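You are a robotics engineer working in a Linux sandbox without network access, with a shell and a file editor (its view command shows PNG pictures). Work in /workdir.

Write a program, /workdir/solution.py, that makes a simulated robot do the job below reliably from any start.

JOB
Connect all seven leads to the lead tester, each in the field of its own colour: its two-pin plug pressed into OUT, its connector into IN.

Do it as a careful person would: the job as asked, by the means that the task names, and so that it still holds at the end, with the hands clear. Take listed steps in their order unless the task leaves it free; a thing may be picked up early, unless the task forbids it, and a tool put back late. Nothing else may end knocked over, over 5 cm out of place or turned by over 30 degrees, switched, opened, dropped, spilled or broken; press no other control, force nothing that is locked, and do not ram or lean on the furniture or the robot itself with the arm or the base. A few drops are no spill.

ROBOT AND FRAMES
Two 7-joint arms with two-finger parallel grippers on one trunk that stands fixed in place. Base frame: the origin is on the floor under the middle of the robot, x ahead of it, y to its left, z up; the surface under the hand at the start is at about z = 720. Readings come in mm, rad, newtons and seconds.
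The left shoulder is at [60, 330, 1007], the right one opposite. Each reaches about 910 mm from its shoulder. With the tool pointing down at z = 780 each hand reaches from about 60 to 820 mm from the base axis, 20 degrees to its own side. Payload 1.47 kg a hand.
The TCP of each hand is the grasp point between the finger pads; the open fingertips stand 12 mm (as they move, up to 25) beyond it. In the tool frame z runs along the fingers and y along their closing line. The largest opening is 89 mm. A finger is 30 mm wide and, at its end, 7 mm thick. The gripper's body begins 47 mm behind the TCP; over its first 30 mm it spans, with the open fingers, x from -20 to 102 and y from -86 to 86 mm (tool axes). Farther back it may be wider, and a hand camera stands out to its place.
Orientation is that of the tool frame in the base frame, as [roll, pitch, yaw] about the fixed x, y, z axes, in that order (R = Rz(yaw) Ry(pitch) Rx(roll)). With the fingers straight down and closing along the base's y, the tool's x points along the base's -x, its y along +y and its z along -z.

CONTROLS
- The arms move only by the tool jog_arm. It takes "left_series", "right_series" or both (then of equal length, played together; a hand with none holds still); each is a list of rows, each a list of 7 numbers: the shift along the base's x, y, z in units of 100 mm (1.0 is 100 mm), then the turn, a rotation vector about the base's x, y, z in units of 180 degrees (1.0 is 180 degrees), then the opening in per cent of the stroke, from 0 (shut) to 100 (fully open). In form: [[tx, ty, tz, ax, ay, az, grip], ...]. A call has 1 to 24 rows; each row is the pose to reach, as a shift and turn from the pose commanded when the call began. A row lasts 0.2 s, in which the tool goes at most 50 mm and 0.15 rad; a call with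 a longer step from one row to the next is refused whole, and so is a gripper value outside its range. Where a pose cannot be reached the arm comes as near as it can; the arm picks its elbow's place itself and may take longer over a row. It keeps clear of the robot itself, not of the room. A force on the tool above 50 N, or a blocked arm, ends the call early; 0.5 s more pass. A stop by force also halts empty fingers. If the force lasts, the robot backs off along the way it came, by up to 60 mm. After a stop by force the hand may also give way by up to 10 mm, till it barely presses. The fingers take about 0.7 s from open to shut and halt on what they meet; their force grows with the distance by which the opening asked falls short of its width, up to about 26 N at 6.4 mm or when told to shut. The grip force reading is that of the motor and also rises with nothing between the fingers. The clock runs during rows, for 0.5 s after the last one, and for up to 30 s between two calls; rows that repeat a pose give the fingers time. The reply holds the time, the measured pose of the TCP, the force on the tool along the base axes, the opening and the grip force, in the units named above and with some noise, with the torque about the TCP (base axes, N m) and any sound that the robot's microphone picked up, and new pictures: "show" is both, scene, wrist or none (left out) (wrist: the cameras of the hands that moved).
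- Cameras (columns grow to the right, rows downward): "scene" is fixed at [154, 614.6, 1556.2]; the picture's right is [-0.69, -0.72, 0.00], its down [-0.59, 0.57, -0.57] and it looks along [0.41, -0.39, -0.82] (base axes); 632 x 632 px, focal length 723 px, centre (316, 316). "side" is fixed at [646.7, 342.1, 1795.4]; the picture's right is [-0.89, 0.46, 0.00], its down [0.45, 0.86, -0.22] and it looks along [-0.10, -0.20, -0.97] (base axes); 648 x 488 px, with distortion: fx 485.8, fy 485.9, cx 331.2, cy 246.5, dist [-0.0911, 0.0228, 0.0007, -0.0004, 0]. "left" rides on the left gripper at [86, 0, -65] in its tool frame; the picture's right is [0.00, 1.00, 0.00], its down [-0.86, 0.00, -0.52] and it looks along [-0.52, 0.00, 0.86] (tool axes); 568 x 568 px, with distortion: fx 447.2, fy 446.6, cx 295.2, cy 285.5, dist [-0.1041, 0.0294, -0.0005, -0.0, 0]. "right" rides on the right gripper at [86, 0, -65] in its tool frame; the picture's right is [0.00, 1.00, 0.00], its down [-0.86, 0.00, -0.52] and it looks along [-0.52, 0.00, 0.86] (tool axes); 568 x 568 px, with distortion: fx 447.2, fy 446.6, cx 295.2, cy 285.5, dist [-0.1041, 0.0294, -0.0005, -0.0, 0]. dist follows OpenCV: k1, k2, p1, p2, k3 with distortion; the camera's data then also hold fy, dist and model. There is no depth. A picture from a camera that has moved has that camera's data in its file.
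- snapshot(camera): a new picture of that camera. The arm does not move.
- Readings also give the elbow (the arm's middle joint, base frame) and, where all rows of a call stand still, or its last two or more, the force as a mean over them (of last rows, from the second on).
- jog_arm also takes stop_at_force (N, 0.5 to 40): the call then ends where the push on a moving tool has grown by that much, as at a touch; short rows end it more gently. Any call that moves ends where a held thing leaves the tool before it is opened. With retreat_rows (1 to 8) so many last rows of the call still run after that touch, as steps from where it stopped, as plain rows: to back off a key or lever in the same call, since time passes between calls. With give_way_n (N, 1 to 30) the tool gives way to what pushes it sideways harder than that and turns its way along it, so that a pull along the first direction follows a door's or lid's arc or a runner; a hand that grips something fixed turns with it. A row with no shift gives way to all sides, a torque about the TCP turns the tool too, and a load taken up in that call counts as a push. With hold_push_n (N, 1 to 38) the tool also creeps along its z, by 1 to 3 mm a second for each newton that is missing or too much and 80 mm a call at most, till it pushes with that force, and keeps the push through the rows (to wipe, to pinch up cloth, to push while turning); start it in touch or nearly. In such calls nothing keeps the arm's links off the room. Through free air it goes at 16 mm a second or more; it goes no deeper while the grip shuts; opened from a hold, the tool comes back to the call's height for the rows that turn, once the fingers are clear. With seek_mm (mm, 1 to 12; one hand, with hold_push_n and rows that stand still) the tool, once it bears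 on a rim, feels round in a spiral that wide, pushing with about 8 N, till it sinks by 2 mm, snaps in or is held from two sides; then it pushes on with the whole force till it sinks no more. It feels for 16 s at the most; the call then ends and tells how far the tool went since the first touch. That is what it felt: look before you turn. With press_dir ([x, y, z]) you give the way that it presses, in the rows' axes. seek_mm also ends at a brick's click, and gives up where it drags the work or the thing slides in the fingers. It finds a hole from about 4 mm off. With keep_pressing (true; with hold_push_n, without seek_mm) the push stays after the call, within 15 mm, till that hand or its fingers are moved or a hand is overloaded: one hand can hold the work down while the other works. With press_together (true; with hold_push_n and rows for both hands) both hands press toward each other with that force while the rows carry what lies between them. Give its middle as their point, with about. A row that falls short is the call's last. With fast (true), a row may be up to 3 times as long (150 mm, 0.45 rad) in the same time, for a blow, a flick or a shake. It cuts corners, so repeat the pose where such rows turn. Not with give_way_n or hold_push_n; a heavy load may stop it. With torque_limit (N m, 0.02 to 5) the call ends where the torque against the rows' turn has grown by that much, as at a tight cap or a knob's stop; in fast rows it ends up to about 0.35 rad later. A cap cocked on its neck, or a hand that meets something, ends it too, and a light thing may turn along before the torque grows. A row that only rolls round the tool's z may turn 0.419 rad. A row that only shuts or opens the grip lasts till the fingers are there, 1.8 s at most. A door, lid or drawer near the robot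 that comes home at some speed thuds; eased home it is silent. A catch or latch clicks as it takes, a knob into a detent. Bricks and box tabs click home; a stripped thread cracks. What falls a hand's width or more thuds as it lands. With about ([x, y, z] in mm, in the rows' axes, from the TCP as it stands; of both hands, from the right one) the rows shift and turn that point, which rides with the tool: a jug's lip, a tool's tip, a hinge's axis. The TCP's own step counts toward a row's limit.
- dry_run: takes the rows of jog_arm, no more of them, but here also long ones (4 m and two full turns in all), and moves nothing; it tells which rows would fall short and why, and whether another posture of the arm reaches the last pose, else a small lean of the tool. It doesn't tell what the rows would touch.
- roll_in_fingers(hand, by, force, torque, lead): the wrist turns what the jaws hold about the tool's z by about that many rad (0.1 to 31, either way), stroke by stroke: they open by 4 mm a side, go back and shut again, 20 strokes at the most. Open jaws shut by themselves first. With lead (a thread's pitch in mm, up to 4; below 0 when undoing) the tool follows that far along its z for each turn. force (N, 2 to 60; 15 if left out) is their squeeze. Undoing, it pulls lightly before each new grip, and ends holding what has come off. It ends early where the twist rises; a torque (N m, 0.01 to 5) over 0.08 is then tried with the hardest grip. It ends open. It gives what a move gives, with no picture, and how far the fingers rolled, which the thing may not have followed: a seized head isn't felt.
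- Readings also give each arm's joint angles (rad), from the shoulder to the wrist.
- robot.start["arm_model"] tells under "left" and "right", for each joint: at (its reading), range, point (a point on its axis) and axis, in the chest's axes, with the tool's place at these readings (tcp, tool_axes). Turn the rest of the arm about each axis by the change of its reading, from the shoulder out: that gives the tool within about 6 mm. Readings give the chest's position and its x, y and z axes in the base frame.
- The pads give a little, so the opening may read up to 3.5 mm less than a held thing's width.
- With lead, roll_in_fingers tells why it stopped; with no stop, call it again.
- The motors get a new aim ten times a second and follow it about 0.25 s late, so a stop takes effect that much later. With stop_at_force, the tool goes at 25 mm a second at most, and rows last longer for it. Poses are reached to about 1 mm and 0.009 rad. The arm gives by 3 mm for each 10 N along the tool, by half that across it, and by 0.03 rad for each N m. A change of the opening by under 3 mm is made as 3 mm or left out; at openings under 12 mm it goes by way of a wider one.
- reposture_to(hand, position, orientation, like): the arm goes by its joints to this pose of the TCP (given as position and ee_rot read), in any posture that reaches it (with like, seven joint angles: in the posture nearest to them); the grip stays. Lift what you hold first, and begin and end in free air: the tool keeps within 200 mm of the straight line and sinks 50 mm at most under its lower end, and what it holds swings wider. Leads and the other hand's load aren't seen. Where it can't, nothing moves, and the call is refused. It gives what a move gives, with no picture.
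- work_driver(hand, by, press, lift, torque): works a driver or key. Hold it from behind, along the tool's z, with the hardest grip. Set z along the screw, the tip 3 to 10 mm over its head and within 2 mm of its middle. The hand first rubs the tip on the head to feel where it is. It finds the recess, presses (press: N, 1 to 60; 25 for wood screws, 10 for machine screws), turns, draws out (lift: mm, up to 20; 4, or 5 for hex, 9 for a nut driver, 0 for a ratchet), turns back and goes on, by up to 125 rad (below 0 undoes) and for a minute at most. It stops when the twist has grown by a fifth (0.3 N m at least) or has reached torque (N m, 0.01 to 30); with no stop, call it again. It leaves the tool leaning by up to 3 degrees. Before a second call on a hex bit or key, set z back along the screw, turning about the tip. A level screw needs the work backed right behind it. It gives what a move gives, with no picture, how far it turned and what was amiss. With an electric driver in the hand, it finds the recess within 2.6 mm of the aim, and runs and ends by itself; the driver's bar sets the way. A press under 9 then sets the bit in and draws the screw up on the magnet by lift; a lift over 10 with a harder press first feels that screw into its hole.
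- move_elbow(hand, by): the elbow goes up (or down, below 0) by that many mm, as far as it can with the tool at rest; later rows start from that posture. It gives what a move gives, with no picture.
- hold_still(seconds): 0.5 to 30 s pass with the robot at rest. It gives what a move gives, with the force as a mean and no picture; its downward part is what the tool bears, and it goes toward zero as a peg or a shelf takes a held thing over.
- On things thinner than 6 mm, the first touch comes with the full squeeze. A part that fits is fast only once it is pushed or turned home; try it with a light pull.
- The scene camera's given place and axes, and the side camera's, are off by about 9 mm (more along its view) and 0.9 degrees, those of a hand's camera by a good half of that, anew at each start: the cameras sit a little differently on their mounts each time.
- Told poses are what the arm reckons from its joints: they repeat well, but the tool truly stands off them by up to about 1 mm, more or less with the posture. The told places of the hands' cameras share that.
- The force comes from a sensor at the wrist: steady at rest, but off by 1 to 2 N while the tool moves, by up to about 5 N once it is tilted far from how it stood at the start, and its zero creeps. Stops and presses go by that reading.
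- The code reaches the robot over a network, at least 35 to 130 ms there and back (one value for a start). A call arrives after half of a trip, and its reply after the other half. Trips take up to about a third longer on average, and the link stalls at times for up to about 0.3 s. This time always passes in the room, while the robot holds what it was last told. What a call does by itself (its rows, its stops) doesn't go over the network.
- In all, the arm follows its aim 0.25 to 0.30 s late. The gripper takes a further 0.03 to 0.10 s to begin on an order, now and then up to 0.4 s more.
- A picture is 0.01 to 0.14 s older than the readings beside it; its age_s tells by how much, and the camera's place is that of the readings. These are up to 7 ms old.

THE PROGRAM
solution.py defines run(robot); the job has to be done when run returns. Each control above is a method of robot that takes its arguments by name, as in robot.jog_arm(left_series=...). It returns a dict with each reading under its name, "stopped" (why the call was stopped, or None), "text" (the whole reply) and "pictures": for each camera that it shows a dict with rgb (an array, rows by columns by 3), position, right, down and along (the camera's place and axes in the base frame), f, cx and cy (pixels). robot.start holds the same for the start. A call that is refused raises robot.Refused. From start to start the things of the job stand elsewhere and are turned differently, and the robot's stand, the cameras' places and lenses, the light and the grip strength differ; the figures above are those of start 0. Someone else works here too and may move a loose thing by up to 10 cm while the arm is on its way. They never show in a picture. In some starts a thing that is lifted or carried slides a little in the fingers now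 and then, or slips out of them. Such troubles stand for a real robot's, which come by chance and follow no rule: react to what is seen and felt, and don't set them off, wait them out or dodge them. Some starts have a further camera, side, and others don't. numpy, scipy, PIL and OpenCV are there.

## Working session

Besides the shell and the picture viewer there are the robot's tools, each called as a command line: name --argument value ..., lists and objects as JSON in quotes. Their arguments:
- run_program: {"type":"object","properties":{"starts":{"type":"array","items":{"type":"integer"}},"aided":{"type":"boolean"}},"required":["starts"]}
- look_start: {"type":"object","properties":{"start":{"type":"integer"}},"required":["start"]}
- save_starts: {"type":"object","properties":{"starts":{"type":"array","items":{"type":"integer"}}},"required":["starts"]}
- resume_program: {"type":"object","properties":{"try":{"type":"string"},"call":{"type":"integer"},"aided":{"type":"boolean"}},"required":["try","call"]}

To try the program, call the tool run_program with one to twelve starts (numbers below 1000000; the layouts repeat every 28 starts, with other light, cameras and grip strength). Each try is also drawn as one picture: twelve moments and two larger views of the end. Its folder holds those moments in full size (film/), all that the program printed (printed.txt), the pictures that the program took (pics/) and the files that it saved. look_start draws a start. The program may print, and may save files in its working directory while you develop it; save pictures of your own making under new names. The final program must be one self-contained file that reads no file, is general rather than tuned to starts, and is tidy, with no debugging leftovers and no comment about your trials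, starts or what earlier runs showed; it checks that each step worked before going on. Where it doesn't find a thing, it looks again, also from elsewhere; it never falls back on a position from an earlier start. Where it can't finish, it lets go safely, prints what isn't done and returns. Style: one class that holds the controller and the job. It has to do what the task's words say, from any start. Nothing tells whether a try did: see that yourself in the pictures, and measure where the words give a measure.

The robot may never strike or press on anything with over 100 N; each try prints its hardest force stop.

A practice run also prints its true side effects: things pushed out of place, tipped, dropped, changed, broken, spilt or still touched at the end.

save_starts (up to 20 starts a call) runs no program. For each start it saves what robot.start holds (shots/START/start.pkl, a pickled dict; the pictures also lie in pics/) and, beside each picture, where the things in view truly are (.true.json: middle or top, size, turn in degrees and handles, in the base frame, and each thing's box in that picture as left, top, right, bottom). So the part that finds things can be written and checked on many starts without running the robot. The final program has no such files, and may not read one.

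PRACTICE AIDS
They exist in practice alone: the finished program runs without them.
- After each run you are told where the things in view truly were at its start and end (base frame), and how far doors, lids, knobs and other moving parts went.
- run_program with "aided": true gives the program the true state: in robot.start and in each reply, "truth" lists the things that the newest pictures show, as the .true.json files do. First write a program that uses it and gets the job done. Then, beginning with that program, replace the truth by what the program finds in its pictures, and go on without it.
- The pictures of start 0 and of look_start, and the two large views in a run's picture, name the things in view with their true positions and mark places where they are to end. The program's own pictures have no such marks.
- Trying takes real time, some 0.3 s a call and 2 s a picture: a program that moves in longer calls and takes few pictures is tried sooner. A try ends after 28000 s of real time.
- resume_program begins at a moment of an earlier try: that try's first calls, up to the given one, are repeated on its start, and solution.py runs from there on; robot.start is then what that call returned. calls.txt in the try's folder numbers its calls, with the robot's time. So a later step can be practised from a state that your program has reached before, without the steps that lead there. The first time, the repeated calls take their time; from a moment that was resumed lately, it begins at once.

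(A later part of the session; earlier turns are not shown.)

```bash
        return ([(kind, upright(self.tester, colour, kind, SEATED[kind])) for kind in PIECES if (colour, kind) in self.seated]
                + [(hold['end'][1], self.tool(hand) @ inverse(hold['grip'])) for hand, hold in self.held.items()])

    def look_closely(self, colour, place):
        """Looks from two sides for a lead's ends at a place, and notes those that are there."""
        hand = self.handy(place)
        views = [self.view_of(hand, place, self.tester[:3, :3] @ (0.25, side * 0.45, -1), 280)
                 for side in (SIDE[hand], -SIDE[hand])]
        views, known = [view for view in views if view], self.known_ends(colour)
        for end in self.free_ends(colour):
            for fit in best_fits(views, end, box_points(90, 90, -40, 40, 4) + place, 3, known)[:1]:
                if fit['likeness'] > 0.35:
                    self.loose[end], self.recent[end] = fit['pose'], views
                    known.append((end[1], fit['pose']))

    def locate(self, colour):
        """Looks for a lead's free ends: where it was last, then all over the table."""
        guess, axes = self.guesses.get(colour, apply(self.tester, -180 * X)), self.tester[:3, :3]
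        hand, ends = self.handy(guess), self.free_ends(colour)
        for everywhere in (False, True):
            if everywhere:
                views, room = self.survey(), box_points(370, 600, 8, 120, 7) + (610, 80, TABLE)
            else:
                views = [self.view_of(hand, guess + axes @ (0, side * 70, 0), axes @ (0.2, -side * 0.1, -1), 400)
                         for side in (-SIDE[hand], SIDE[hand])]
                room = box_points(260, 320, 8, 90, 6) + np.append(guess[:2], TABLE)
            views = [view for view in views if view]
            for end in ends:
                for fit in best_fits(views, end, room, 4, self.known_ends(colour))[:2]:
                    if end not in self.loose:
                        self.look_closely(colour, fit['pose'][:3, 3])
            if any(end in self.loose for end in ends):
                return

    # ------------------------------------------------------------ planning how to take an end up

    def can_seat(self, hand, end, grip):
        return stretch(self.chains[hand], upright(self.tester, *end, SEATED[end[1]]) @ grip) < 638

    def air_hold(self, hand, end):
        """How a hand takes an end that stands or hangs upright; 'seating' tells if it reaches the socket so."""
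        kind = end[1]
        grips = [slanted_grip(np.radians(slant), FINGER_FRONT[kind], -LYING[kind] - 6, WIDTH[kind]) for slant in AIR_SLANTS[kind]]
        grip, seating = next(((grip, True) for grip in grips if self.can_seat(hand, end, grip)), (grips[0], False))
        return {'hand': hand, 'end': end, 'grip': grip, 'width': WIDTH[kind], 'seating': seating}

    def role_cost(self, hand, end):
        """How ill it suits that this hand has this end, and the other hand the other end."""
        plug_hand = hand if end[1] == 'plug' else other(hand)
        return (40 * (not self.air_hold(plug_hand, (end[0], 'plug'))['seating'])
                + 20 * (not self.air_hold(other(plug_hand), (end[0], 'connector'))['seating'])
                + 14 * (plug_hand == 'right' and end[0] != FIELDS[-1]))

    def picks(self, end, seating):
        """Ways to take a loose end: so that it can be seated, or just so that it can be lifted."""
        kind, part, solids, found = end[1], self.loose[end], packed(self.solids(None, end)), []
        grips, rolls, skews, bite = ((SEATING_GRIPS[kind], (0,), (0,), 12) if seating else
                                     (LIFTING_GRIPS, (0, 8, -8, 15, -15), (0, 15, -15), 4))
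        for (rank, (slant, round_part, spin)), roll, skew, face in itertools.product(enumerate(grips), rolls, skews, (0, 180)):
            width, half = (2 * LYING[kind], WIDTH[kind] / 2) if round_part else (WIDTH[kind], LYING[kind])
            askew = rolled(spun(rolled(part, face + round_part), skew), roll)
            for depth in np.arange(-half - 3, half - bite - width / 2 * np.sin(np.radians(abs(roll))), 1.0):
                grip = spun(slanted_grip(np.radians(slant), FINGER_FRONT[kind] + max(20 - abs(slant), 0) / 4, depth, width), spin)
                pick, grip = askew @ grip, rolled(np.eye(4), round_part) @ grip
                hands = [hand for hand in HANDS if stretch(self.chains[hand], pick) < 642
                         and (not seating or self.can_seat(hand, end, grip))]
                if pick[2, 2] > -0.45 or not hands:
                    break
                if room_for_fingers(pick, width, solids) > 0.9:
                    cost = 0.4 * rank + abs(roll) / 6 + abs(skew) / 6 + (depth + half) / 3 + 6 * (not seating)
                    cost += 8 * sum(is_near(pick, failed, 15, 0.5) for failed in self.failed_picks)
                    found += [{'hand': hand, 'end': end, 'pick': pick, 'width': width, 'grip': grip, 'seating': seating,
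                               'cost': cost + stretch(self.chains[hand], pick) / 300} for hand in hands]
                    break
        return sorted(found, key=lambda plan: plan['cost'])

    def hanging_place(self, holder):
        """The free place in front of the tester at which a lead's end hangs to be taken."""
        y = apply(inverse(self.tester), (450, SIDE[holder] * 70, 0))[1]
        return np.array([np.clip(apply(self.tester, (-180, y, 0))[0], 350, 430), SIDE[holder] * 70, TABLE + 100])

    def station(self, hold):
        """The tool pose from which the cord of a held end falls toward the robot, to the hanging place."""
        return pose(self.hanging_place(hold['hand']) + (60, 0, 310), facing(0 if hold['grip'][0, 0] > 0 else np.pi))

    def hanging_routes(self, hold, start):
        """Routes that lift a lead by one end till it hangs free, and bring it round the seated leads to the station."""
        chain, station = self.chains[hold['hand']], self.station(hold)
        x, y, _ = apply(inverse(self.tester), start[:3, 3])
        places, taken = [start[:3, 3]], [socket_place(*end)[1] for end in self.seated]
        if taken and x > -150:
            beside = min(min(y, min(taken) - 150), max(y, max(taken) + 110), key=lambda beside: abs(beside - y))
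            places = apply(self.tester, [(x, beside, 0), (-170, beside, 0)])
        places = [in_reach(chain, pose(np.append(place[:2], HANGING), DOWN))[:3, 3] for place in [*places, station[:3, 3]]]
        return [[shifted(start, 50 * Z)] + turning_route(places, yaw_of(start), yaw_of(station), long_way) + [station]
                for long_way in (False, True)]

    def completed(self, plan, routes):
        """The plan with one of the routes to follow the pick, if the arm can run it."""
        hand, width = plan['hand'], plan['width']
        solids = packed(self.solids(hand, plan['end']))
        for route in routes:
            legs = [([plan['pick']], width + 14, solids), (route, width, solids)]
            if any(self.ways(hand, way_in(plan['pick'], 70), legs)):
                return dict(plan, route=route, legs=legs)
        return None

    def plan_lifting(self, colour):
        """A plan that takes a lead by one of its ends to the station, or None."""
        plans = [plan for end in self.free_ends(colour) if end in self.loose for seating in (True, False)
                 for plan in self.picks(end, seating)[:40]]
        plans.sort(key=lambda plan: plan['cost'] + self.role_cost(plan['hand'], plan['end']))
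        return next(filter(None, (self.completed(plan, self.hanging_routes(plan, plan['pick'])) for plan in plans)), None)

    def plan_seating(self, end):
        """A plan that takes a loose end straight to its socket, or None."""
        for plan in self.picks(end, True) if end in self.loose else ():
            pick, over = plan['pick'], upright(self.tester, *end, TIP[end[1]] + 55) @ plan['grip']
            whole = plan['cost'] < 12 and self.completed(plan, [[shifted(pick, Z * max(TABLE + 150 - pick[2, 3], 40)), over]])
            if whole:
                return whole
        return None

    # ------------------------------------------------------------ taking up and putting down

    def aim(self, plan):
        """Looks at an end once more from over it; returns the pose for gripping it."""
        hand, end = plan['hand'], plan['end']
        self.visit(hand, way_in(plan['pick'], 70), plan['legs'])
        before = self.loose.pop(end)
        self.guesses[end[0]] = before[:3, 3]
        earlier, view = self.recent.pop(end, []), self.look(hand)
        sights = [sight(one, end[0], self.known_ends(end[0])) for one in [view] + earlier]
        fit = fit_anyhow(sights, end[1], before[:3, 3]) if earlier else fit_part(sights, end[1], before[:3, 3], 'lying')
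        part = min(fit['pose'], rolled(fit['pose'], 180), key=lambda part: distance(part, before)[1])
        least = 0.1 if is_near(part, before, 4, 0.12) else 0.35
        if min(fit['likeness'], likeness(sights_of(sights[:1], part[:3, 3]), end[1], part) + 0.15) < least:
            self.loose.pop(mate_of(end), None)
            raise Setback('it is not where it was')
        pick = part @ inverse(before) @ plan['pick']
        pick = shifted(pick, Z * max(TABLE + 1 - lowest(hand_at(pick, plan['width'])), 0))
        if not is_near(part, before, 8, 0.35) or room_for_fingers(pick, plan['width'], packed(self.solids(None))) < -0.5:
            self.loose.pop(mate_of(end), None)
            self.look_closely(end[0], part[:3, 3])
            raise Setback('it does not lie as it seemed to')
        return pick

    def grip(self, hold):
        """Shuts the fingers round an end."""
        self.go(hold['hand'], opening=0)
        error = self.gap(hold['hand']) - hold['width']
        if not -2 < error < 8:
            raise Setback('the fingers have not got it')
        self.held[hold['hand']] = dict(hold, seating=hold['seating'] and error < 1.5)

    def take(self, plan):
        """Takes a loose end and carries it along the plan's route."""
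        hand, pick = plan['hand'], self.aim(plan)
        self.loose.pop(mate_of(plan['end']), None)
        self.failed_picks.append(pick)
        self.go(hand, way_in(pick, 25), opening=plan['width'] + 14, step=15)
        self.go(hand, pick, stop_at_force=8)
        self.grip(plan)
        self.go(hand, *plan['route'], step=30)

    def pull_out(self, end):
        """Takes a seated end out again, to start its lead afresh."""
        for hand in sorted(HANDS, key=lambda hand: self.role_cost(hand, end)):
            hold = self.air_hold(hand, end)
            home, solids = upright(self.tester, *end, SEATED[end[1]]) @ hold['grip'], packed(self.room)
            if self.visit(hand, home @ pose(-110 * Z), [([home, shifted(home, 50 * Z)], hold['width'] + 14, solids)]):
                self.loose.pop(mate_of(end), None)
                self.go(hand, home @ pose(-70 * Z), opening=hold['width'] + 12, step=15)
                self.go(hand, home, stop_at_force=12)
                self.grip(hold)
                self.seated.discard(end)
                return self.go(hand, shifted(home, 50 * Z), step=5)
        raise Setback('the hands cannot get at it')

    def withdraw(self, hand):
        """Opens the fingers a little, draws them off what they held, and lifts the hand clear."""
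        self.held.pop(hand, None)
        self.move(hand, opening=min(self.gap(hand) + 9, OPEN))
        self.move(hand, self.tool(hand) @ pose(-55 * Z), step=20)
        tool = self.tool(hand)
        aside = (-40, SIDE[hand] * 70 * (other(hand) in self.held), max(TABLE + 260 - tool[2, 3], 0))
        self.run_any(hand, [[pose(tool[:3, 3] + aside, facing(heading))] for heading in (yaw_of(tool), -SIDE[hand] * 2.8)])
        self.move(hand, opening=OPEN)

    def put_down(self, hand):
        """Lays a held end on the table in front of the tester and lets go of it."""
        end, tool = self.held[hand]['end'], self.tool(hand)
        if len(self.held) == 2:
            self.go_together(self.abreast())
            place = self.tool(hand)[:3, 3]
        elif mate_of(end) in self.seated:
            place = apply(self.tester, socket_place(end[0], 'plug') + (-190, 0, 0))
        else:
            place = self.hanging_place(hand) - (0, SIDE[hand] * 140, 0)
        tool, routes = self.tool(hand), []
        for x, y in ((0, 0), (-50, 0), (0, 50), (0, -50), (50, 0), (-50, 50), (-50, -50), (-90, 0)):
            down = pose((place[0] + x, place[1] + y, TABLE + 45), facing(yaw_of(tool)))
            routes.append([shifted(tool, Z * max(TABLE + 170 - tool[2, 3], 0)), shifted(down, 130 * Z), down])
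        if self.run_any(hand, routes, step=30):
            self.move(hand, shifted(self.tool(hand), -18 * Z), stop_at_force=3)
        self.guesses[end[0]] = self.tool(hand)[:3, 3]
        self.withdraw(hand)
        self.park(hand)

    # ------------------------------------------------------------ taking an end that hangs

    def wait_till_still(self, hand):
        """Waits until nothing swings in the picture of a hand's camera."""
        for _ in range(12):
            pictures = [self.picture(hand)['rgb']]
            for seconds in (0.5, 0.7):
                self.now = self.robot.hold_still(seconds=seconds)
                pictures.append(self.picture(hand)['rgb'])
                if differ(pictures[0], pictures[-1]):
                    break
            else:
                return
            self.now = self.robot.hold_still(seconds=6)

    def see_hanging(self, hand, end):
        """The pose of the end that hangs from the other hand, with its upper face toward the robot."""
        place = self.hanging_place(other(hand))
        for slope, reach in ((0.9, 300), (1.2, 320), (0.8, 380)):
            if self.visit(hand, looking_at(place, unit(np.array([slope, 0, -1])), reach, np.pi + SIDE[hand] * 0.4)):
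                self.wait_till_still(other(hand))
                views, room = [self.look(other(hand)), self.look(hand)], box_points(110, 110, -70, 70, 5) + place
                for fit in best_fits(views, end, room, 2, self.known_ends(end[0]), 'hanging')[:1]:
                    if fit['likeness'] > 0.3 and fit['pose'][2, 0] < -0.7:
                        return min(fit['pose'], rolled(fit['pose'], 180), key=lambda part: part[0, 2])
        raise Setback('its hanging end is not in sight')

    def present(self, holder, part):
        """Moves the holding hand so that the hanging end comes to its place and faces the robot."""
        change, way = SIDE[holder] * -0.2 - np.arctan2(-part[1, 2], -part[0, 2]), self.hanging_place(holder) - part[:3, 3]
        routes = [[pose(part[:3, 3] + way * share, turn(Z * angle * share)) @ pose(-part[:3, 3]) @ self.tool(holder)
                   for share in (0.25, 0.5, 0.75, 1)] for angle in (change, change - np.sign(change) * np.pi)]
        if not self.run_any(holder, routes, step=12, swing=0.1):
            self.park(other(holder))
            self.run_any(holder, routes, step=12, swing=0.1)

    def catch(self, hand):
        """Takes the end that hangs from the other hand."""
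        holder = other(hand)
        hold = self.air_hold(hand, mate_of(self.held[holder]['end']))
        if self.tool(holder)[2, 3] < HANGING - 120:
            self.park(hand)
            if not self.run_any(holder, self.hanging_routes(self.held[holder], self.tool(holder)), step=30):
                raise Setback('the hand cannot lift it')
        self.straighten(holder)
        for _ in range(3):
            part, solids = self.see_hanging(hand, hold['end']), packed(self.solids(hand))
            for skew in (0, 12, -12):
                pick = rolled(part, skew) @ hold['grip']
                legs = [([pick @ pose(-70 * Z)], OPEN, solids), ([pick], hold['width'] + 30, solids)]
                if pick[0, 2] > 0.4 and rehearse(self.chains[hand], self.joints(hand), legs) is not None:
                    self.go(hand, pick @ pose(-70 * Z), opening=hold['width'] + 30)
                    self.go(hand, pick, step=20)
                    return self.grip(hold)
            self.present(holder, part)
        raise Setback('its hanging end cannot be got at')

    # ------------------------------------------------------------ seating the ends

    def holder(self, kind):
        return next(hand for hand, hold in self.held.items() if hold['end'][1] == kind)

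    def over_socket(self, hand, x, y, z):
        """The tool pose that holds an end upright, its tip at a place (tester's axes) from its socket."""
        hold = self.held[hand]
        return shifted(upright(self.tester, *hold['end'], TIP[hold['end'][1]]) @ hold['grip'], self.tester[:3, :3] @ (x, y, z))

    def abreast(self):
        """Stages that bring both hands side by side in front of the tester, their cameras toward the robot."""
        lower, upper = sorted(HANDS, key=lambda hand: self.tool(hand)[2, 3])
        middle, top = self.hanging_place(upper), self.tool(upper)
        apart = np.clip(abs(top - self.tool(lower))[1, 3] - 145, 25, 75)
        first, last = (apart, top[2, 3] - middle[2] - 10, unwound(upper, yaw_of(top))), (75, 190, -SIDE[upper] * 2.8)
        stages = [{upper: pose(middle + (55, SIDE[upper] * y, z), facing(heading)),
                   lower: pose(middle + (10, SIDE[lower] * 145, 100 - z / 10), facing(-SIDE[lower] * 2.8, -z / 700))}
                  for y, z, heading in np.linspace(first, last, 4)]
        return [[stage[hand] for hand in HANDS] for stage in stages]

    def gather(self):
        """Brings the plug before its field, and the connector to where it waits."""
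        hand, waiting = self.holder('plug'), self.holder('connector')
        end = self.held[hand]['end']
        for (x, y), lean, front in itertools.product(WAITING_PLACES[end[0] != FIELDS[0]:], (0, -0.35), (-95, -60)):
            wait = pose(apply(self.tester, socket_place(*end) + (x, SIDE[waiting] * y, 140)), facing(-SIDE[waiting] * 2.7, lean))
            way = [self.over_socket(hand, *place) for place in ((front, 0, 70), (front, 0, 7), (0, 0, 7), (0, 0, -15))]
            stages = self.abreast() + [[plug if one == hand else wait for one in HANDS] for plug in way]
            if rehearse_together([self.chains[one] for one in HANDS], [self.joints(one) for one in HANDS], (28, 28),
                                 stages, self.solids(None)):
                self.go_together(stages[:-3])
                self.check_tester(hand)
                return self.go(hand, *way[1:3], step=20)
        raise Setback('the hands cannot bring it to its field')

    def check_tester(self, hand):
        view = self.look(hand)
        if not len(see_openings(view, self.tester, 4)[0]) and not panel_shows(view, self.tester):
            self.tester_known = False
            raise Setback('the tester is not where it was')

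    def sweep(self, hand):
        """Pushes any cord off the socket with the tip of the held end, just over the panel."""
        start, stop = (-28, 42) if self.held[hand]['end'][1] == 'plug' else (-20, 22)
        self.go(hand, self.over_socket(hand, start, 0, 20), self.over_socket(hand, start, 0, 9), step=15)
        self.move(hand, self.over_socket(hand, start, 0, -8), step=2, stop_at_force=2)
        height = min((self.tool(hand) - self.over_socket(hand, 0, 0, 0))[2, 3] + 2.5, 10)
        self.go(hand, self.over_socket(hand, start, 0, height))
        self.move(hand, self.over_socket(hand, stop, 0, height), stop_at_force=5)

    def press_in(self, hand):
        """Feels for the socket, presses the held end home and lets go of it."""
        self.look(hand)
        for attempt, reach in enumerate((4, 5, 11)):
            if attempt == 1:
                self.sweep(hand)
            self.go(hand, self.over_socket(hand, 0, 0, reach + 1), step=20)
            self.move(hand, rest=1, hold_push_n=28, press_dir=[0, 0, -1], seek_mm=reach)
            if 'heard: snap' in self.now['text']:
                self.seated.add(self.held[hand]['end'])
                return self.withdraw(hand)
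            self.go(hand, shifted(self.tool(hand), 22 * Z), step=8)
        self.go(hand, self.over_socket(hand, -40, 0, 70))
        self.held[hand]['seating'] = False

    def seat_plug(self):
        hand = self.holder('plug')
        self.gather()
        self.press_in(hand)
        self.park(hand)

    def seat_connector(self):
        hand = self.holder('connector')
        side = 50 * np.clip(apply(inverse(self.over_socket(hand, 0, 0, 0)), self.tool(hand)[:3, 3])[1] / 50, -1, 1)
        ways = [((-20, side, 65), (-30, 0, 7), (0, 0, 7)), ((0, side / 2, 65), (0, 0, 7)), ((0, 0, 65), (0, 0, 7))]
        if self.run_any(hand, [[self.over_socket(hand, *place) for place in way] for way in ways], step=25):
            self.press_in(hand)
        else:
            self.held[hand]['seating'] = False

    # ------------------------------------------------------------ the whole job

    def advance(self, colour):
        """Does the next step for a lead."""
        ends = self.free_ends(colour)
        unfit = [hand for hand, hold in self.held.items() if not hold['seating']]
        if not self.held:
            if not any(end in self.loose for end in ends):
                self.locate(colour)
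            plan = self.plan_lifting(colour) if len(ends) == 2 else ends[0][1] == 'connector' and self.plan_seating(ends[0])
            if plan:
                self.take(plan)
            elif len(ends) == 1:
                self.pull_out(mate_of(ends[0]))
            else:
                raise Setback('the hands cannot get at it' if any(end in self.loose for end in ends) else 'it is not in sight')
        elif len(ends) == 1:
            self.put_down(*unfit) if unfit else self.seat_connector()
        elif len(self.held) == 1:
            (hand, hold), = self.held.items()
            self.catch(other(hand)) if self.role_cost(hand, hold['end']) < 40 else self.put_down(hand)
        else:
            unfit = [hand for hand in unfit if self.air_hold(hand, self.held[hand]['end'])['seating']]
            self.put_down(unfit[0]) if unfit else self.seat_plug()

    def recover(self):
        """After a setback: draws the empty hands back; what is still held is put down, unless the other end slipped."""
        slipped = [hand for hand, hold in self.held.items() if self.gap(hand) < hold['width'] - 5]
        for hand in slipped:
            self.guesses[self.held.pop(hand)['end'][0]] = self.tool(hand)[:3, 3]
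        for hand in HANDS:
            if hand not in self.held and self.openings[hand] < OPEN:
                self.withdraw(hand)
        for hand in [] if slipped else list(self.held):
            self.park(other(hand))
            self.put_down(hand)

    def attempt(self, step, *arguments):
        """Runs a step; False, with the reason printed, where it meets a setback."""
        try:
            step(*arguments)
        except (Setback, self.robot.Refused) as setback:
            print(*arguments, 'setback:', setback)
            return False
        return True

    def connect(self, colour):
        setbacks = 0
        for _ in range(30):
            if not self.free_ends(colour) or setbacks == 6:
                break
            if not (self.attempt(self.advance, colour) if self.tester_known else self.attempt(self.take_stock)):
                setbacks += 1
                any(self.attempt(self.recover) for _ in range(3))
        for hand in list(self.held):
            if not self.attempt(self.put_down, hand):
                self.attempt(self.withdraw, hand)

    def inspect(self):
        """Looks over the tester; ends whose socket shows empty no longer count as seated."""
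        for hand in HANDS:
            for x in (0.35, 0.0):
                view = self.view_of(hand, apply(self.tester, (-28, SIDE[hand] * 70, 0)), self.tester[:3, :3] @ (x, 0, -1), 340)
                for index in see_openings(view, self.tester, 2.5)[0] if view else ():
                    self.seated.discard((FIELDS[index // 3], 'connector' if index % 3 == 2 else 'plug'))

    def undone(self):
        return [end for colour in FIELDS for end in self.free_ends(colour)]

    def run(self):
        for _ in range(3):
            for colour in FIELDS:
                self.connect(colour)
            if self.tester_known and self.attempt(self.inspect) and not self.undone():
                break
        for hand in HANDS:
            self.attempt(self.park, hand)
        print('Not done: ' + ', '.join(map(' '.join, self.undone())) if self.undone() else 'All seven leads are connected.')


def run(robot):
    LeadJob(robot).run()
E
python3 - <<'E'
g=open('src/g_grips.py').read()
g=g.replace("MOVING_GRIPS","LIFTING_GRIPS").replace("HANGING = TABLE + 430","HANGING = TABLE + 440")
a=g.index("# Where the connector waits"); b=g.index("AIR_SLANTS")
g=g[:a]+"""# Where the connector may wait while the plug goes in: beyond and beside OUT (mm). The first place is for the field at
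# the right end alone, whose slack would otherwise fall on the leads that lie there.
WAITING_PLACES = ((90, 170), (-30, 190), (-90, 190), (-140, 170), (-190, 130))
"""+g[b:]
g+='''

def unwound(hand, heading):
    """A heading as an angle within the stretch that the wrist can turn through in front of the robot."""
    return SIDE[hand] * ((SIDE[hand] * heading - 2.2) % (2 * np.pi) - 2 * np.pi + 2.2)
'''
open('src/g_grips.py','w').write(g)
e=open('src/e_see.py').read()
a=e.index("def fit_part(")
e=e[:a]+'''def fit_part(sights, kind, place, stance):
    """The best pose of a part near a place: 'lying' flat on the table, 'hanging' by its cord, or turned in 'any' way."""
    sights, lying = sights_of(sights, place), stance == 'lying'
    freedom = np.array([1, 1, 0, 0, 0, 1]) if lying else np.ones(6)
    sixes = np.c_[np.random.default_rng(0).normal(0, 3, (1200, 3)), Rotation.random(1200, random_state=0).as_rotvec()]
    if lying:
        place, sixes[:, 5] = np.append(place[:2], TABLE + LYING[kind]), np.linspace(0, 2 * np.pi, len(sixes))
    seeds = pose(place) @ many_moves(sixes[::4 if lying else 1] * freedom) @ pose(X * 4)
    if stance == 'hanging':
        seeds = pose(place, turn(Y * np.pi / 2)) @ many_moves(sixes * (3, 1.5, 1.5, 1, 0.06, 0.06))
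    soft = softened(sights, 2.0)
    seeds = list(seeds[np.argsort(-pose_scores(soft, SKINS[kind][0], seeds))[:9 if stance == 'any' else 3]])
    seeds += [] if stance == 'hanging' else [part @ pose(-8 * X, turn(Z * np.pi)) for part in seeds[:2]]
    fits = [climb(soft, SKINS[kind][0], part, freedom * (3, 3, 3, 0.4, 0.2, 0.2), 5, 60) for part in seeds]
    seeds = [part for _, part in sorted(fits, key=lambda fit: -fit[0])[:2 if lying else 3]]
    seeds += [] if lying else [rolled(seeds[0], degrees) for degrees in (45, 90, 135)]
    sharp = softened(sights, 0.8)
    score, part = max((climb(sharp, SKINS[kind][1], part, freedom * (1, 1, 1, 0.15, 0.06, 0.06), 5 if lying else 9, 72)
                       for part in seeds), key=lambda fit: fit[0])
    return {'pose': part, 'score': score, 'likeness': likeness(sights, kind, part)}


def fit_anyhow(sights, kind, place):
    """The best pose of a part near a place; it is taken to lie flat unless another pose fits clearly better."""
    flat, free = (fit_part(sights, kind, place, stance) for stance in ('lying', 'any'))
    return flat if flat['score'] > 0.95 * free['score'] else free


def best_fits(views, end, room, count, known, stance=None):
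    """Fits of an end to the lumps of its colour among some places, the likeliest first."""
    sights = [sight(view, end[0], known) for view in views]
    fits = [fit_part(sights, end[1], lump, stance) if stance else fit_anyhow(sights, end[1], lump)
            for lump in lumps(sights, room[room[:, 2] > TABLE + 4], count)]
    return sorted((fit for fit in fits if fit['likeness'] > 0.15), key=lambda fit: -fit['likeness'])


def differ(first, second):
    """Has anything moved between two pictures of a camera at rest?"""
    change = cv2.GaussianBlur(np.log((first + 20.0) / (second + 20.0)), (0, 0), 2)
    return (np.abs(change - change.mean((0, 1))).max(-1) > 0.07).sum() > 25
'''
open('src/e_see.py','w').write(e)
x=open('dev/xdev.py').read()
x=x.replace(" lying={a['lying']}","")
x=x.replace("""_fa=fit_anyhow
def fit_anyhow(*a):
    r=_fa(*a); log('      anyhow',len(a[0]),a[1],a[2],brief(r)); return r""","""_bf=best_fits
def best_fits(*a):
    r=_bf(*a); log('      fits',len(a[0]),a[1],brief(r[:2])); return r""")
x=x.replace("a['hand'] if 'pick' not in a","a['hand']+str(a.get('end','')) if 'pick' not in a").replace("'plan('+a['hand']+' pick '","'plan('+a['hand']+' '+a['end'][1]+('' if a['seating'] else '~')+' pick '")
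x=x.replace("            if h and name!='dry_run':","            if name=='hold_still' and kw['seconds']>2: log(f\"    #{s.n} hold t={r['time_s']:.0f} real={time.time()-t:.1f}\")\n            if h and name!='dry_run':")
open('dev/xdev.py','w').write(x)
f=open('dev/fake.py').read()
a=f.index("    def best_fits(s"); b=f.index("def dry(")
f=f[:a]+'''    def wait_till_still(s,hand): pass
    def locate(s,colour):
        for k,(e,g) in enumerate(zip(s.free_ends(colour),(0,150))):
            p=s.guesses.get(colour,np.array([400,0,0])); s.loose[e]=flat_pose(p[0],p[1]-np.sign(p[1])*-g,TABLE+LYING[e[1]],np.pi-2*k)
    def put_down(s,hand): s.txt+=' down'+hand[0].upper(); LeadJob.put_down(s,hand)
    def pull_out(s,end): s.txt+=' pull'; LeadJob.pull_out(s,end)
    def attempt(s,step,*a):
        WHY.clear()
        try: step(*a)
        except Setback as e:
            s.txt+=f' [{e}]'+''.join('\\n     '+w[:190] for w in [w for w in WHY if w!='ok'][:V])+'\\n'*bool(V); return False
        return True
V=int(os.environ.get('V',0))
def best_fits(views,end,room,count,known,stance):
    s=JOB; A=[h for h in s.held][0]; T=s.tool(A); p=T@inverse(s.held[A]['grip']); d=unit(-p[:3,0]*(1,1,0))
    n=turn(Z*s.offset)@d
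    return [{'likeness':1,'pose':pose(T[:3,3]+d*65-310*Z,np.c_[-Z,np.cross(n,-Z),n])}]
'''+f[b:]
f=f.replace("LeadJob.grip(s,hold)","LeadJob.grip(s,hold); s.txt+=f\" {hold['hand'][0].upper()}{hold['end'][1][0]}{'' if hold['seating'] else '~'}\"")
a=f.index("def play("); b=f.index("exec(open('/workdir/dev/why.py')")
f=f[:a]+'''def play(j,offsets=(0,0.7,-0.7)):
    global JOB; JOB=j; out=[]
    for i,c in enumerate(FIELDS):
        j.offset=offsets[i%len(offsets)]; j.txt=c; t=time.time()
        j.connect(c)
        if j.free_ends(c): j.txt+=' FAILED'; j.seated|={(c,k) for k in PIECES}
        if j.robot.trouble: j.txt+=f' TROUBLE {j.robot.trouble[0]}'; j.robot.trouble=[]
        out.append(j.txt+(f' {time.time()-t:.0f}s' if time.time()-t>6 else ''))
    return ' | '.join(out)
'''+f[b:].replace(",verbose=int(os.environ.get('V',3))","")
open('dev/fake.py','w').write(f)
E
echo "traced(LeadJob,'locate','aim','press_in','advance','take_stock','inspect','see_hanging','present','gather','put_down','pull_out','recover','sweep')" > dev/trace.py
time V=0 python3 dev/fake.py | cut -c1-700
python3 - <<'E'
import sys; sys.path.insert(0,'dev')
from lib import *
fs=sorted(glob.glob('runs/023_start1/pics/*left.png')); ims=[cv2.imread(f) for f in fs]
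def n(first,second):
    change = cv2.GaussianBlur(np.log((first + 20.0) / (second + 20.0)), (0, 0), 2); d=np.abs(change - change.mean((0, 1))).max(-1)
    return int((d>0.07).sum()),round(float(d.max()),2)
print([n(a,b) for a,b in zip(ims,ims[1:])][-18:])
E
```

```text
016_start0 grey Lp~ Rc downL Lp | green Lp Rc [the hands cannot bring it to its field] downL downR Rc Lp | brown Lp~ Rc downL Lp | blue Lp Rc | white Rc Lp | red Lp Rc | black Rc Lp [the hands cannot bring it to its field] downR downL Rc Lp [the hands cannot bring it to its field] downR downL Rc~ Lp downR Rc [the hands cannot bring it to its field] downL downR Lc~ Rp downL Lc downL pull Lp [the hand cannot lift it] downL Rp~ Lc downR Rp downL pull Lp [the hand cannot lift it] downL Rc~ downR FAILED TROUBLE (418, 'left', array([ 412.,  -70., 1012.]), [0.92, 0.91, -0.27, 0.59, -2.93, -1.65, 0.94]) 18s
016_start1 grey Rc~ Lp downR Rc [the hands cannot bring it to its field] downL downR Rc Lp downR Rc | green Lp Rc [the hands cannot bring it to its field] downL downR Lp~ Rc downL Lp | brown Lp Rc | blue Lp Rc | white Rc Lp | red Lp Rc | black Rp Lc downL Lc
016_start2 grey Rc Lp | green Lp Rc | brown Lp~ Rc downL Lp | blue Lp Rc | white Rc Lp | red Lp~ Rc downL Lp [the hands cannot bring it to its field] downR downL Rc Lp [the hands cannot bring it to its field] downR downL Rc~ Lp downR Rc [the hands cannot bring it to its field] downL downR Rc Lp [the hands cannot bring it to its field] downR downL Rc~ Lp downR Rc [the hands cannot bring it to its field] downL downR Lp~ Rc downL Lp [the hands cannot bring it to its field] downR downL FAILED 23s | black Rc Lp [the hands cannot bring it to its field] downR downL Rp~ Lc downR Rp downL Lc 6s
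016_start3 grey Rp~ Lc downR Rp | green Lp Rc | brown Lc~ Rp downL Lc | blue Lp Rc | white Rc Lp | red Lp~ Rc downL Lp | black Rc Lp
[(7038, 1.06), (6555, 1.16), (3607, 0.86), (6908, 1.15), (8324, 1.15), (8151, 1.1), (5355, 1.06), (12, 0.09), (12, 0.09), (5345, 0.17), (4511, 0.11), (998, 0.08), (0, 0.04), (0, 0.05), (0, 0.05), (327, 0.07), (0, 0.04), (0, 0.04)]
real	1m36.496s
user	1m33.094s
sys	0m0.183s
```

```bash
cd /workdir; ls; ls src dev; wc -l src/*.py
```

```text
dev
pics
runs
shots
solution.py
src
src_onehand
start0
view
dev:
base.py
cam.py
e1.py
e10.py
e11.py
e12.py
e13.py
e14.py
e2.py
e3.py
e4.py
e5.py
e6.py
e7.py
e8.py
e9.py
fake.py
full.py
k1.py
k10.py
k2.py
k3.py
k4.py
k5.py
k6.py
k7.py
k8.py
k9.py
last.sh
layouts.pkl
lib.py
m1.py
m2.py
m3.py
mk.sh
mont.py
nulls.pkl
overview.py
p1.py
p2.py
p3.py
p4.py
p5.py
p6.py
p7.py
q1.py
q2.py
q3.py
sum.py
t1.py
t2.py
t3.py
t4.py
testers.pkl
trace.py
vm.py
vw.py
why.py
xbase.py
xdev.py

src:
a_geom.py
a_hand.py
b_tester.py
c_arm.py
d_parts.py
e_see.py
f_room.py
g_grips.py
h_job.py
  145 src/a_geom.py
   68 src/a_hand.py
  159 src/b_tester.py
  155 src/c_arm.py
   54 src/d_parts.py
  225 src/e_see.py
   53 src/f_room.py
   69 src/g_grips.py
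  665 src/h_job.py
 1593 total
```

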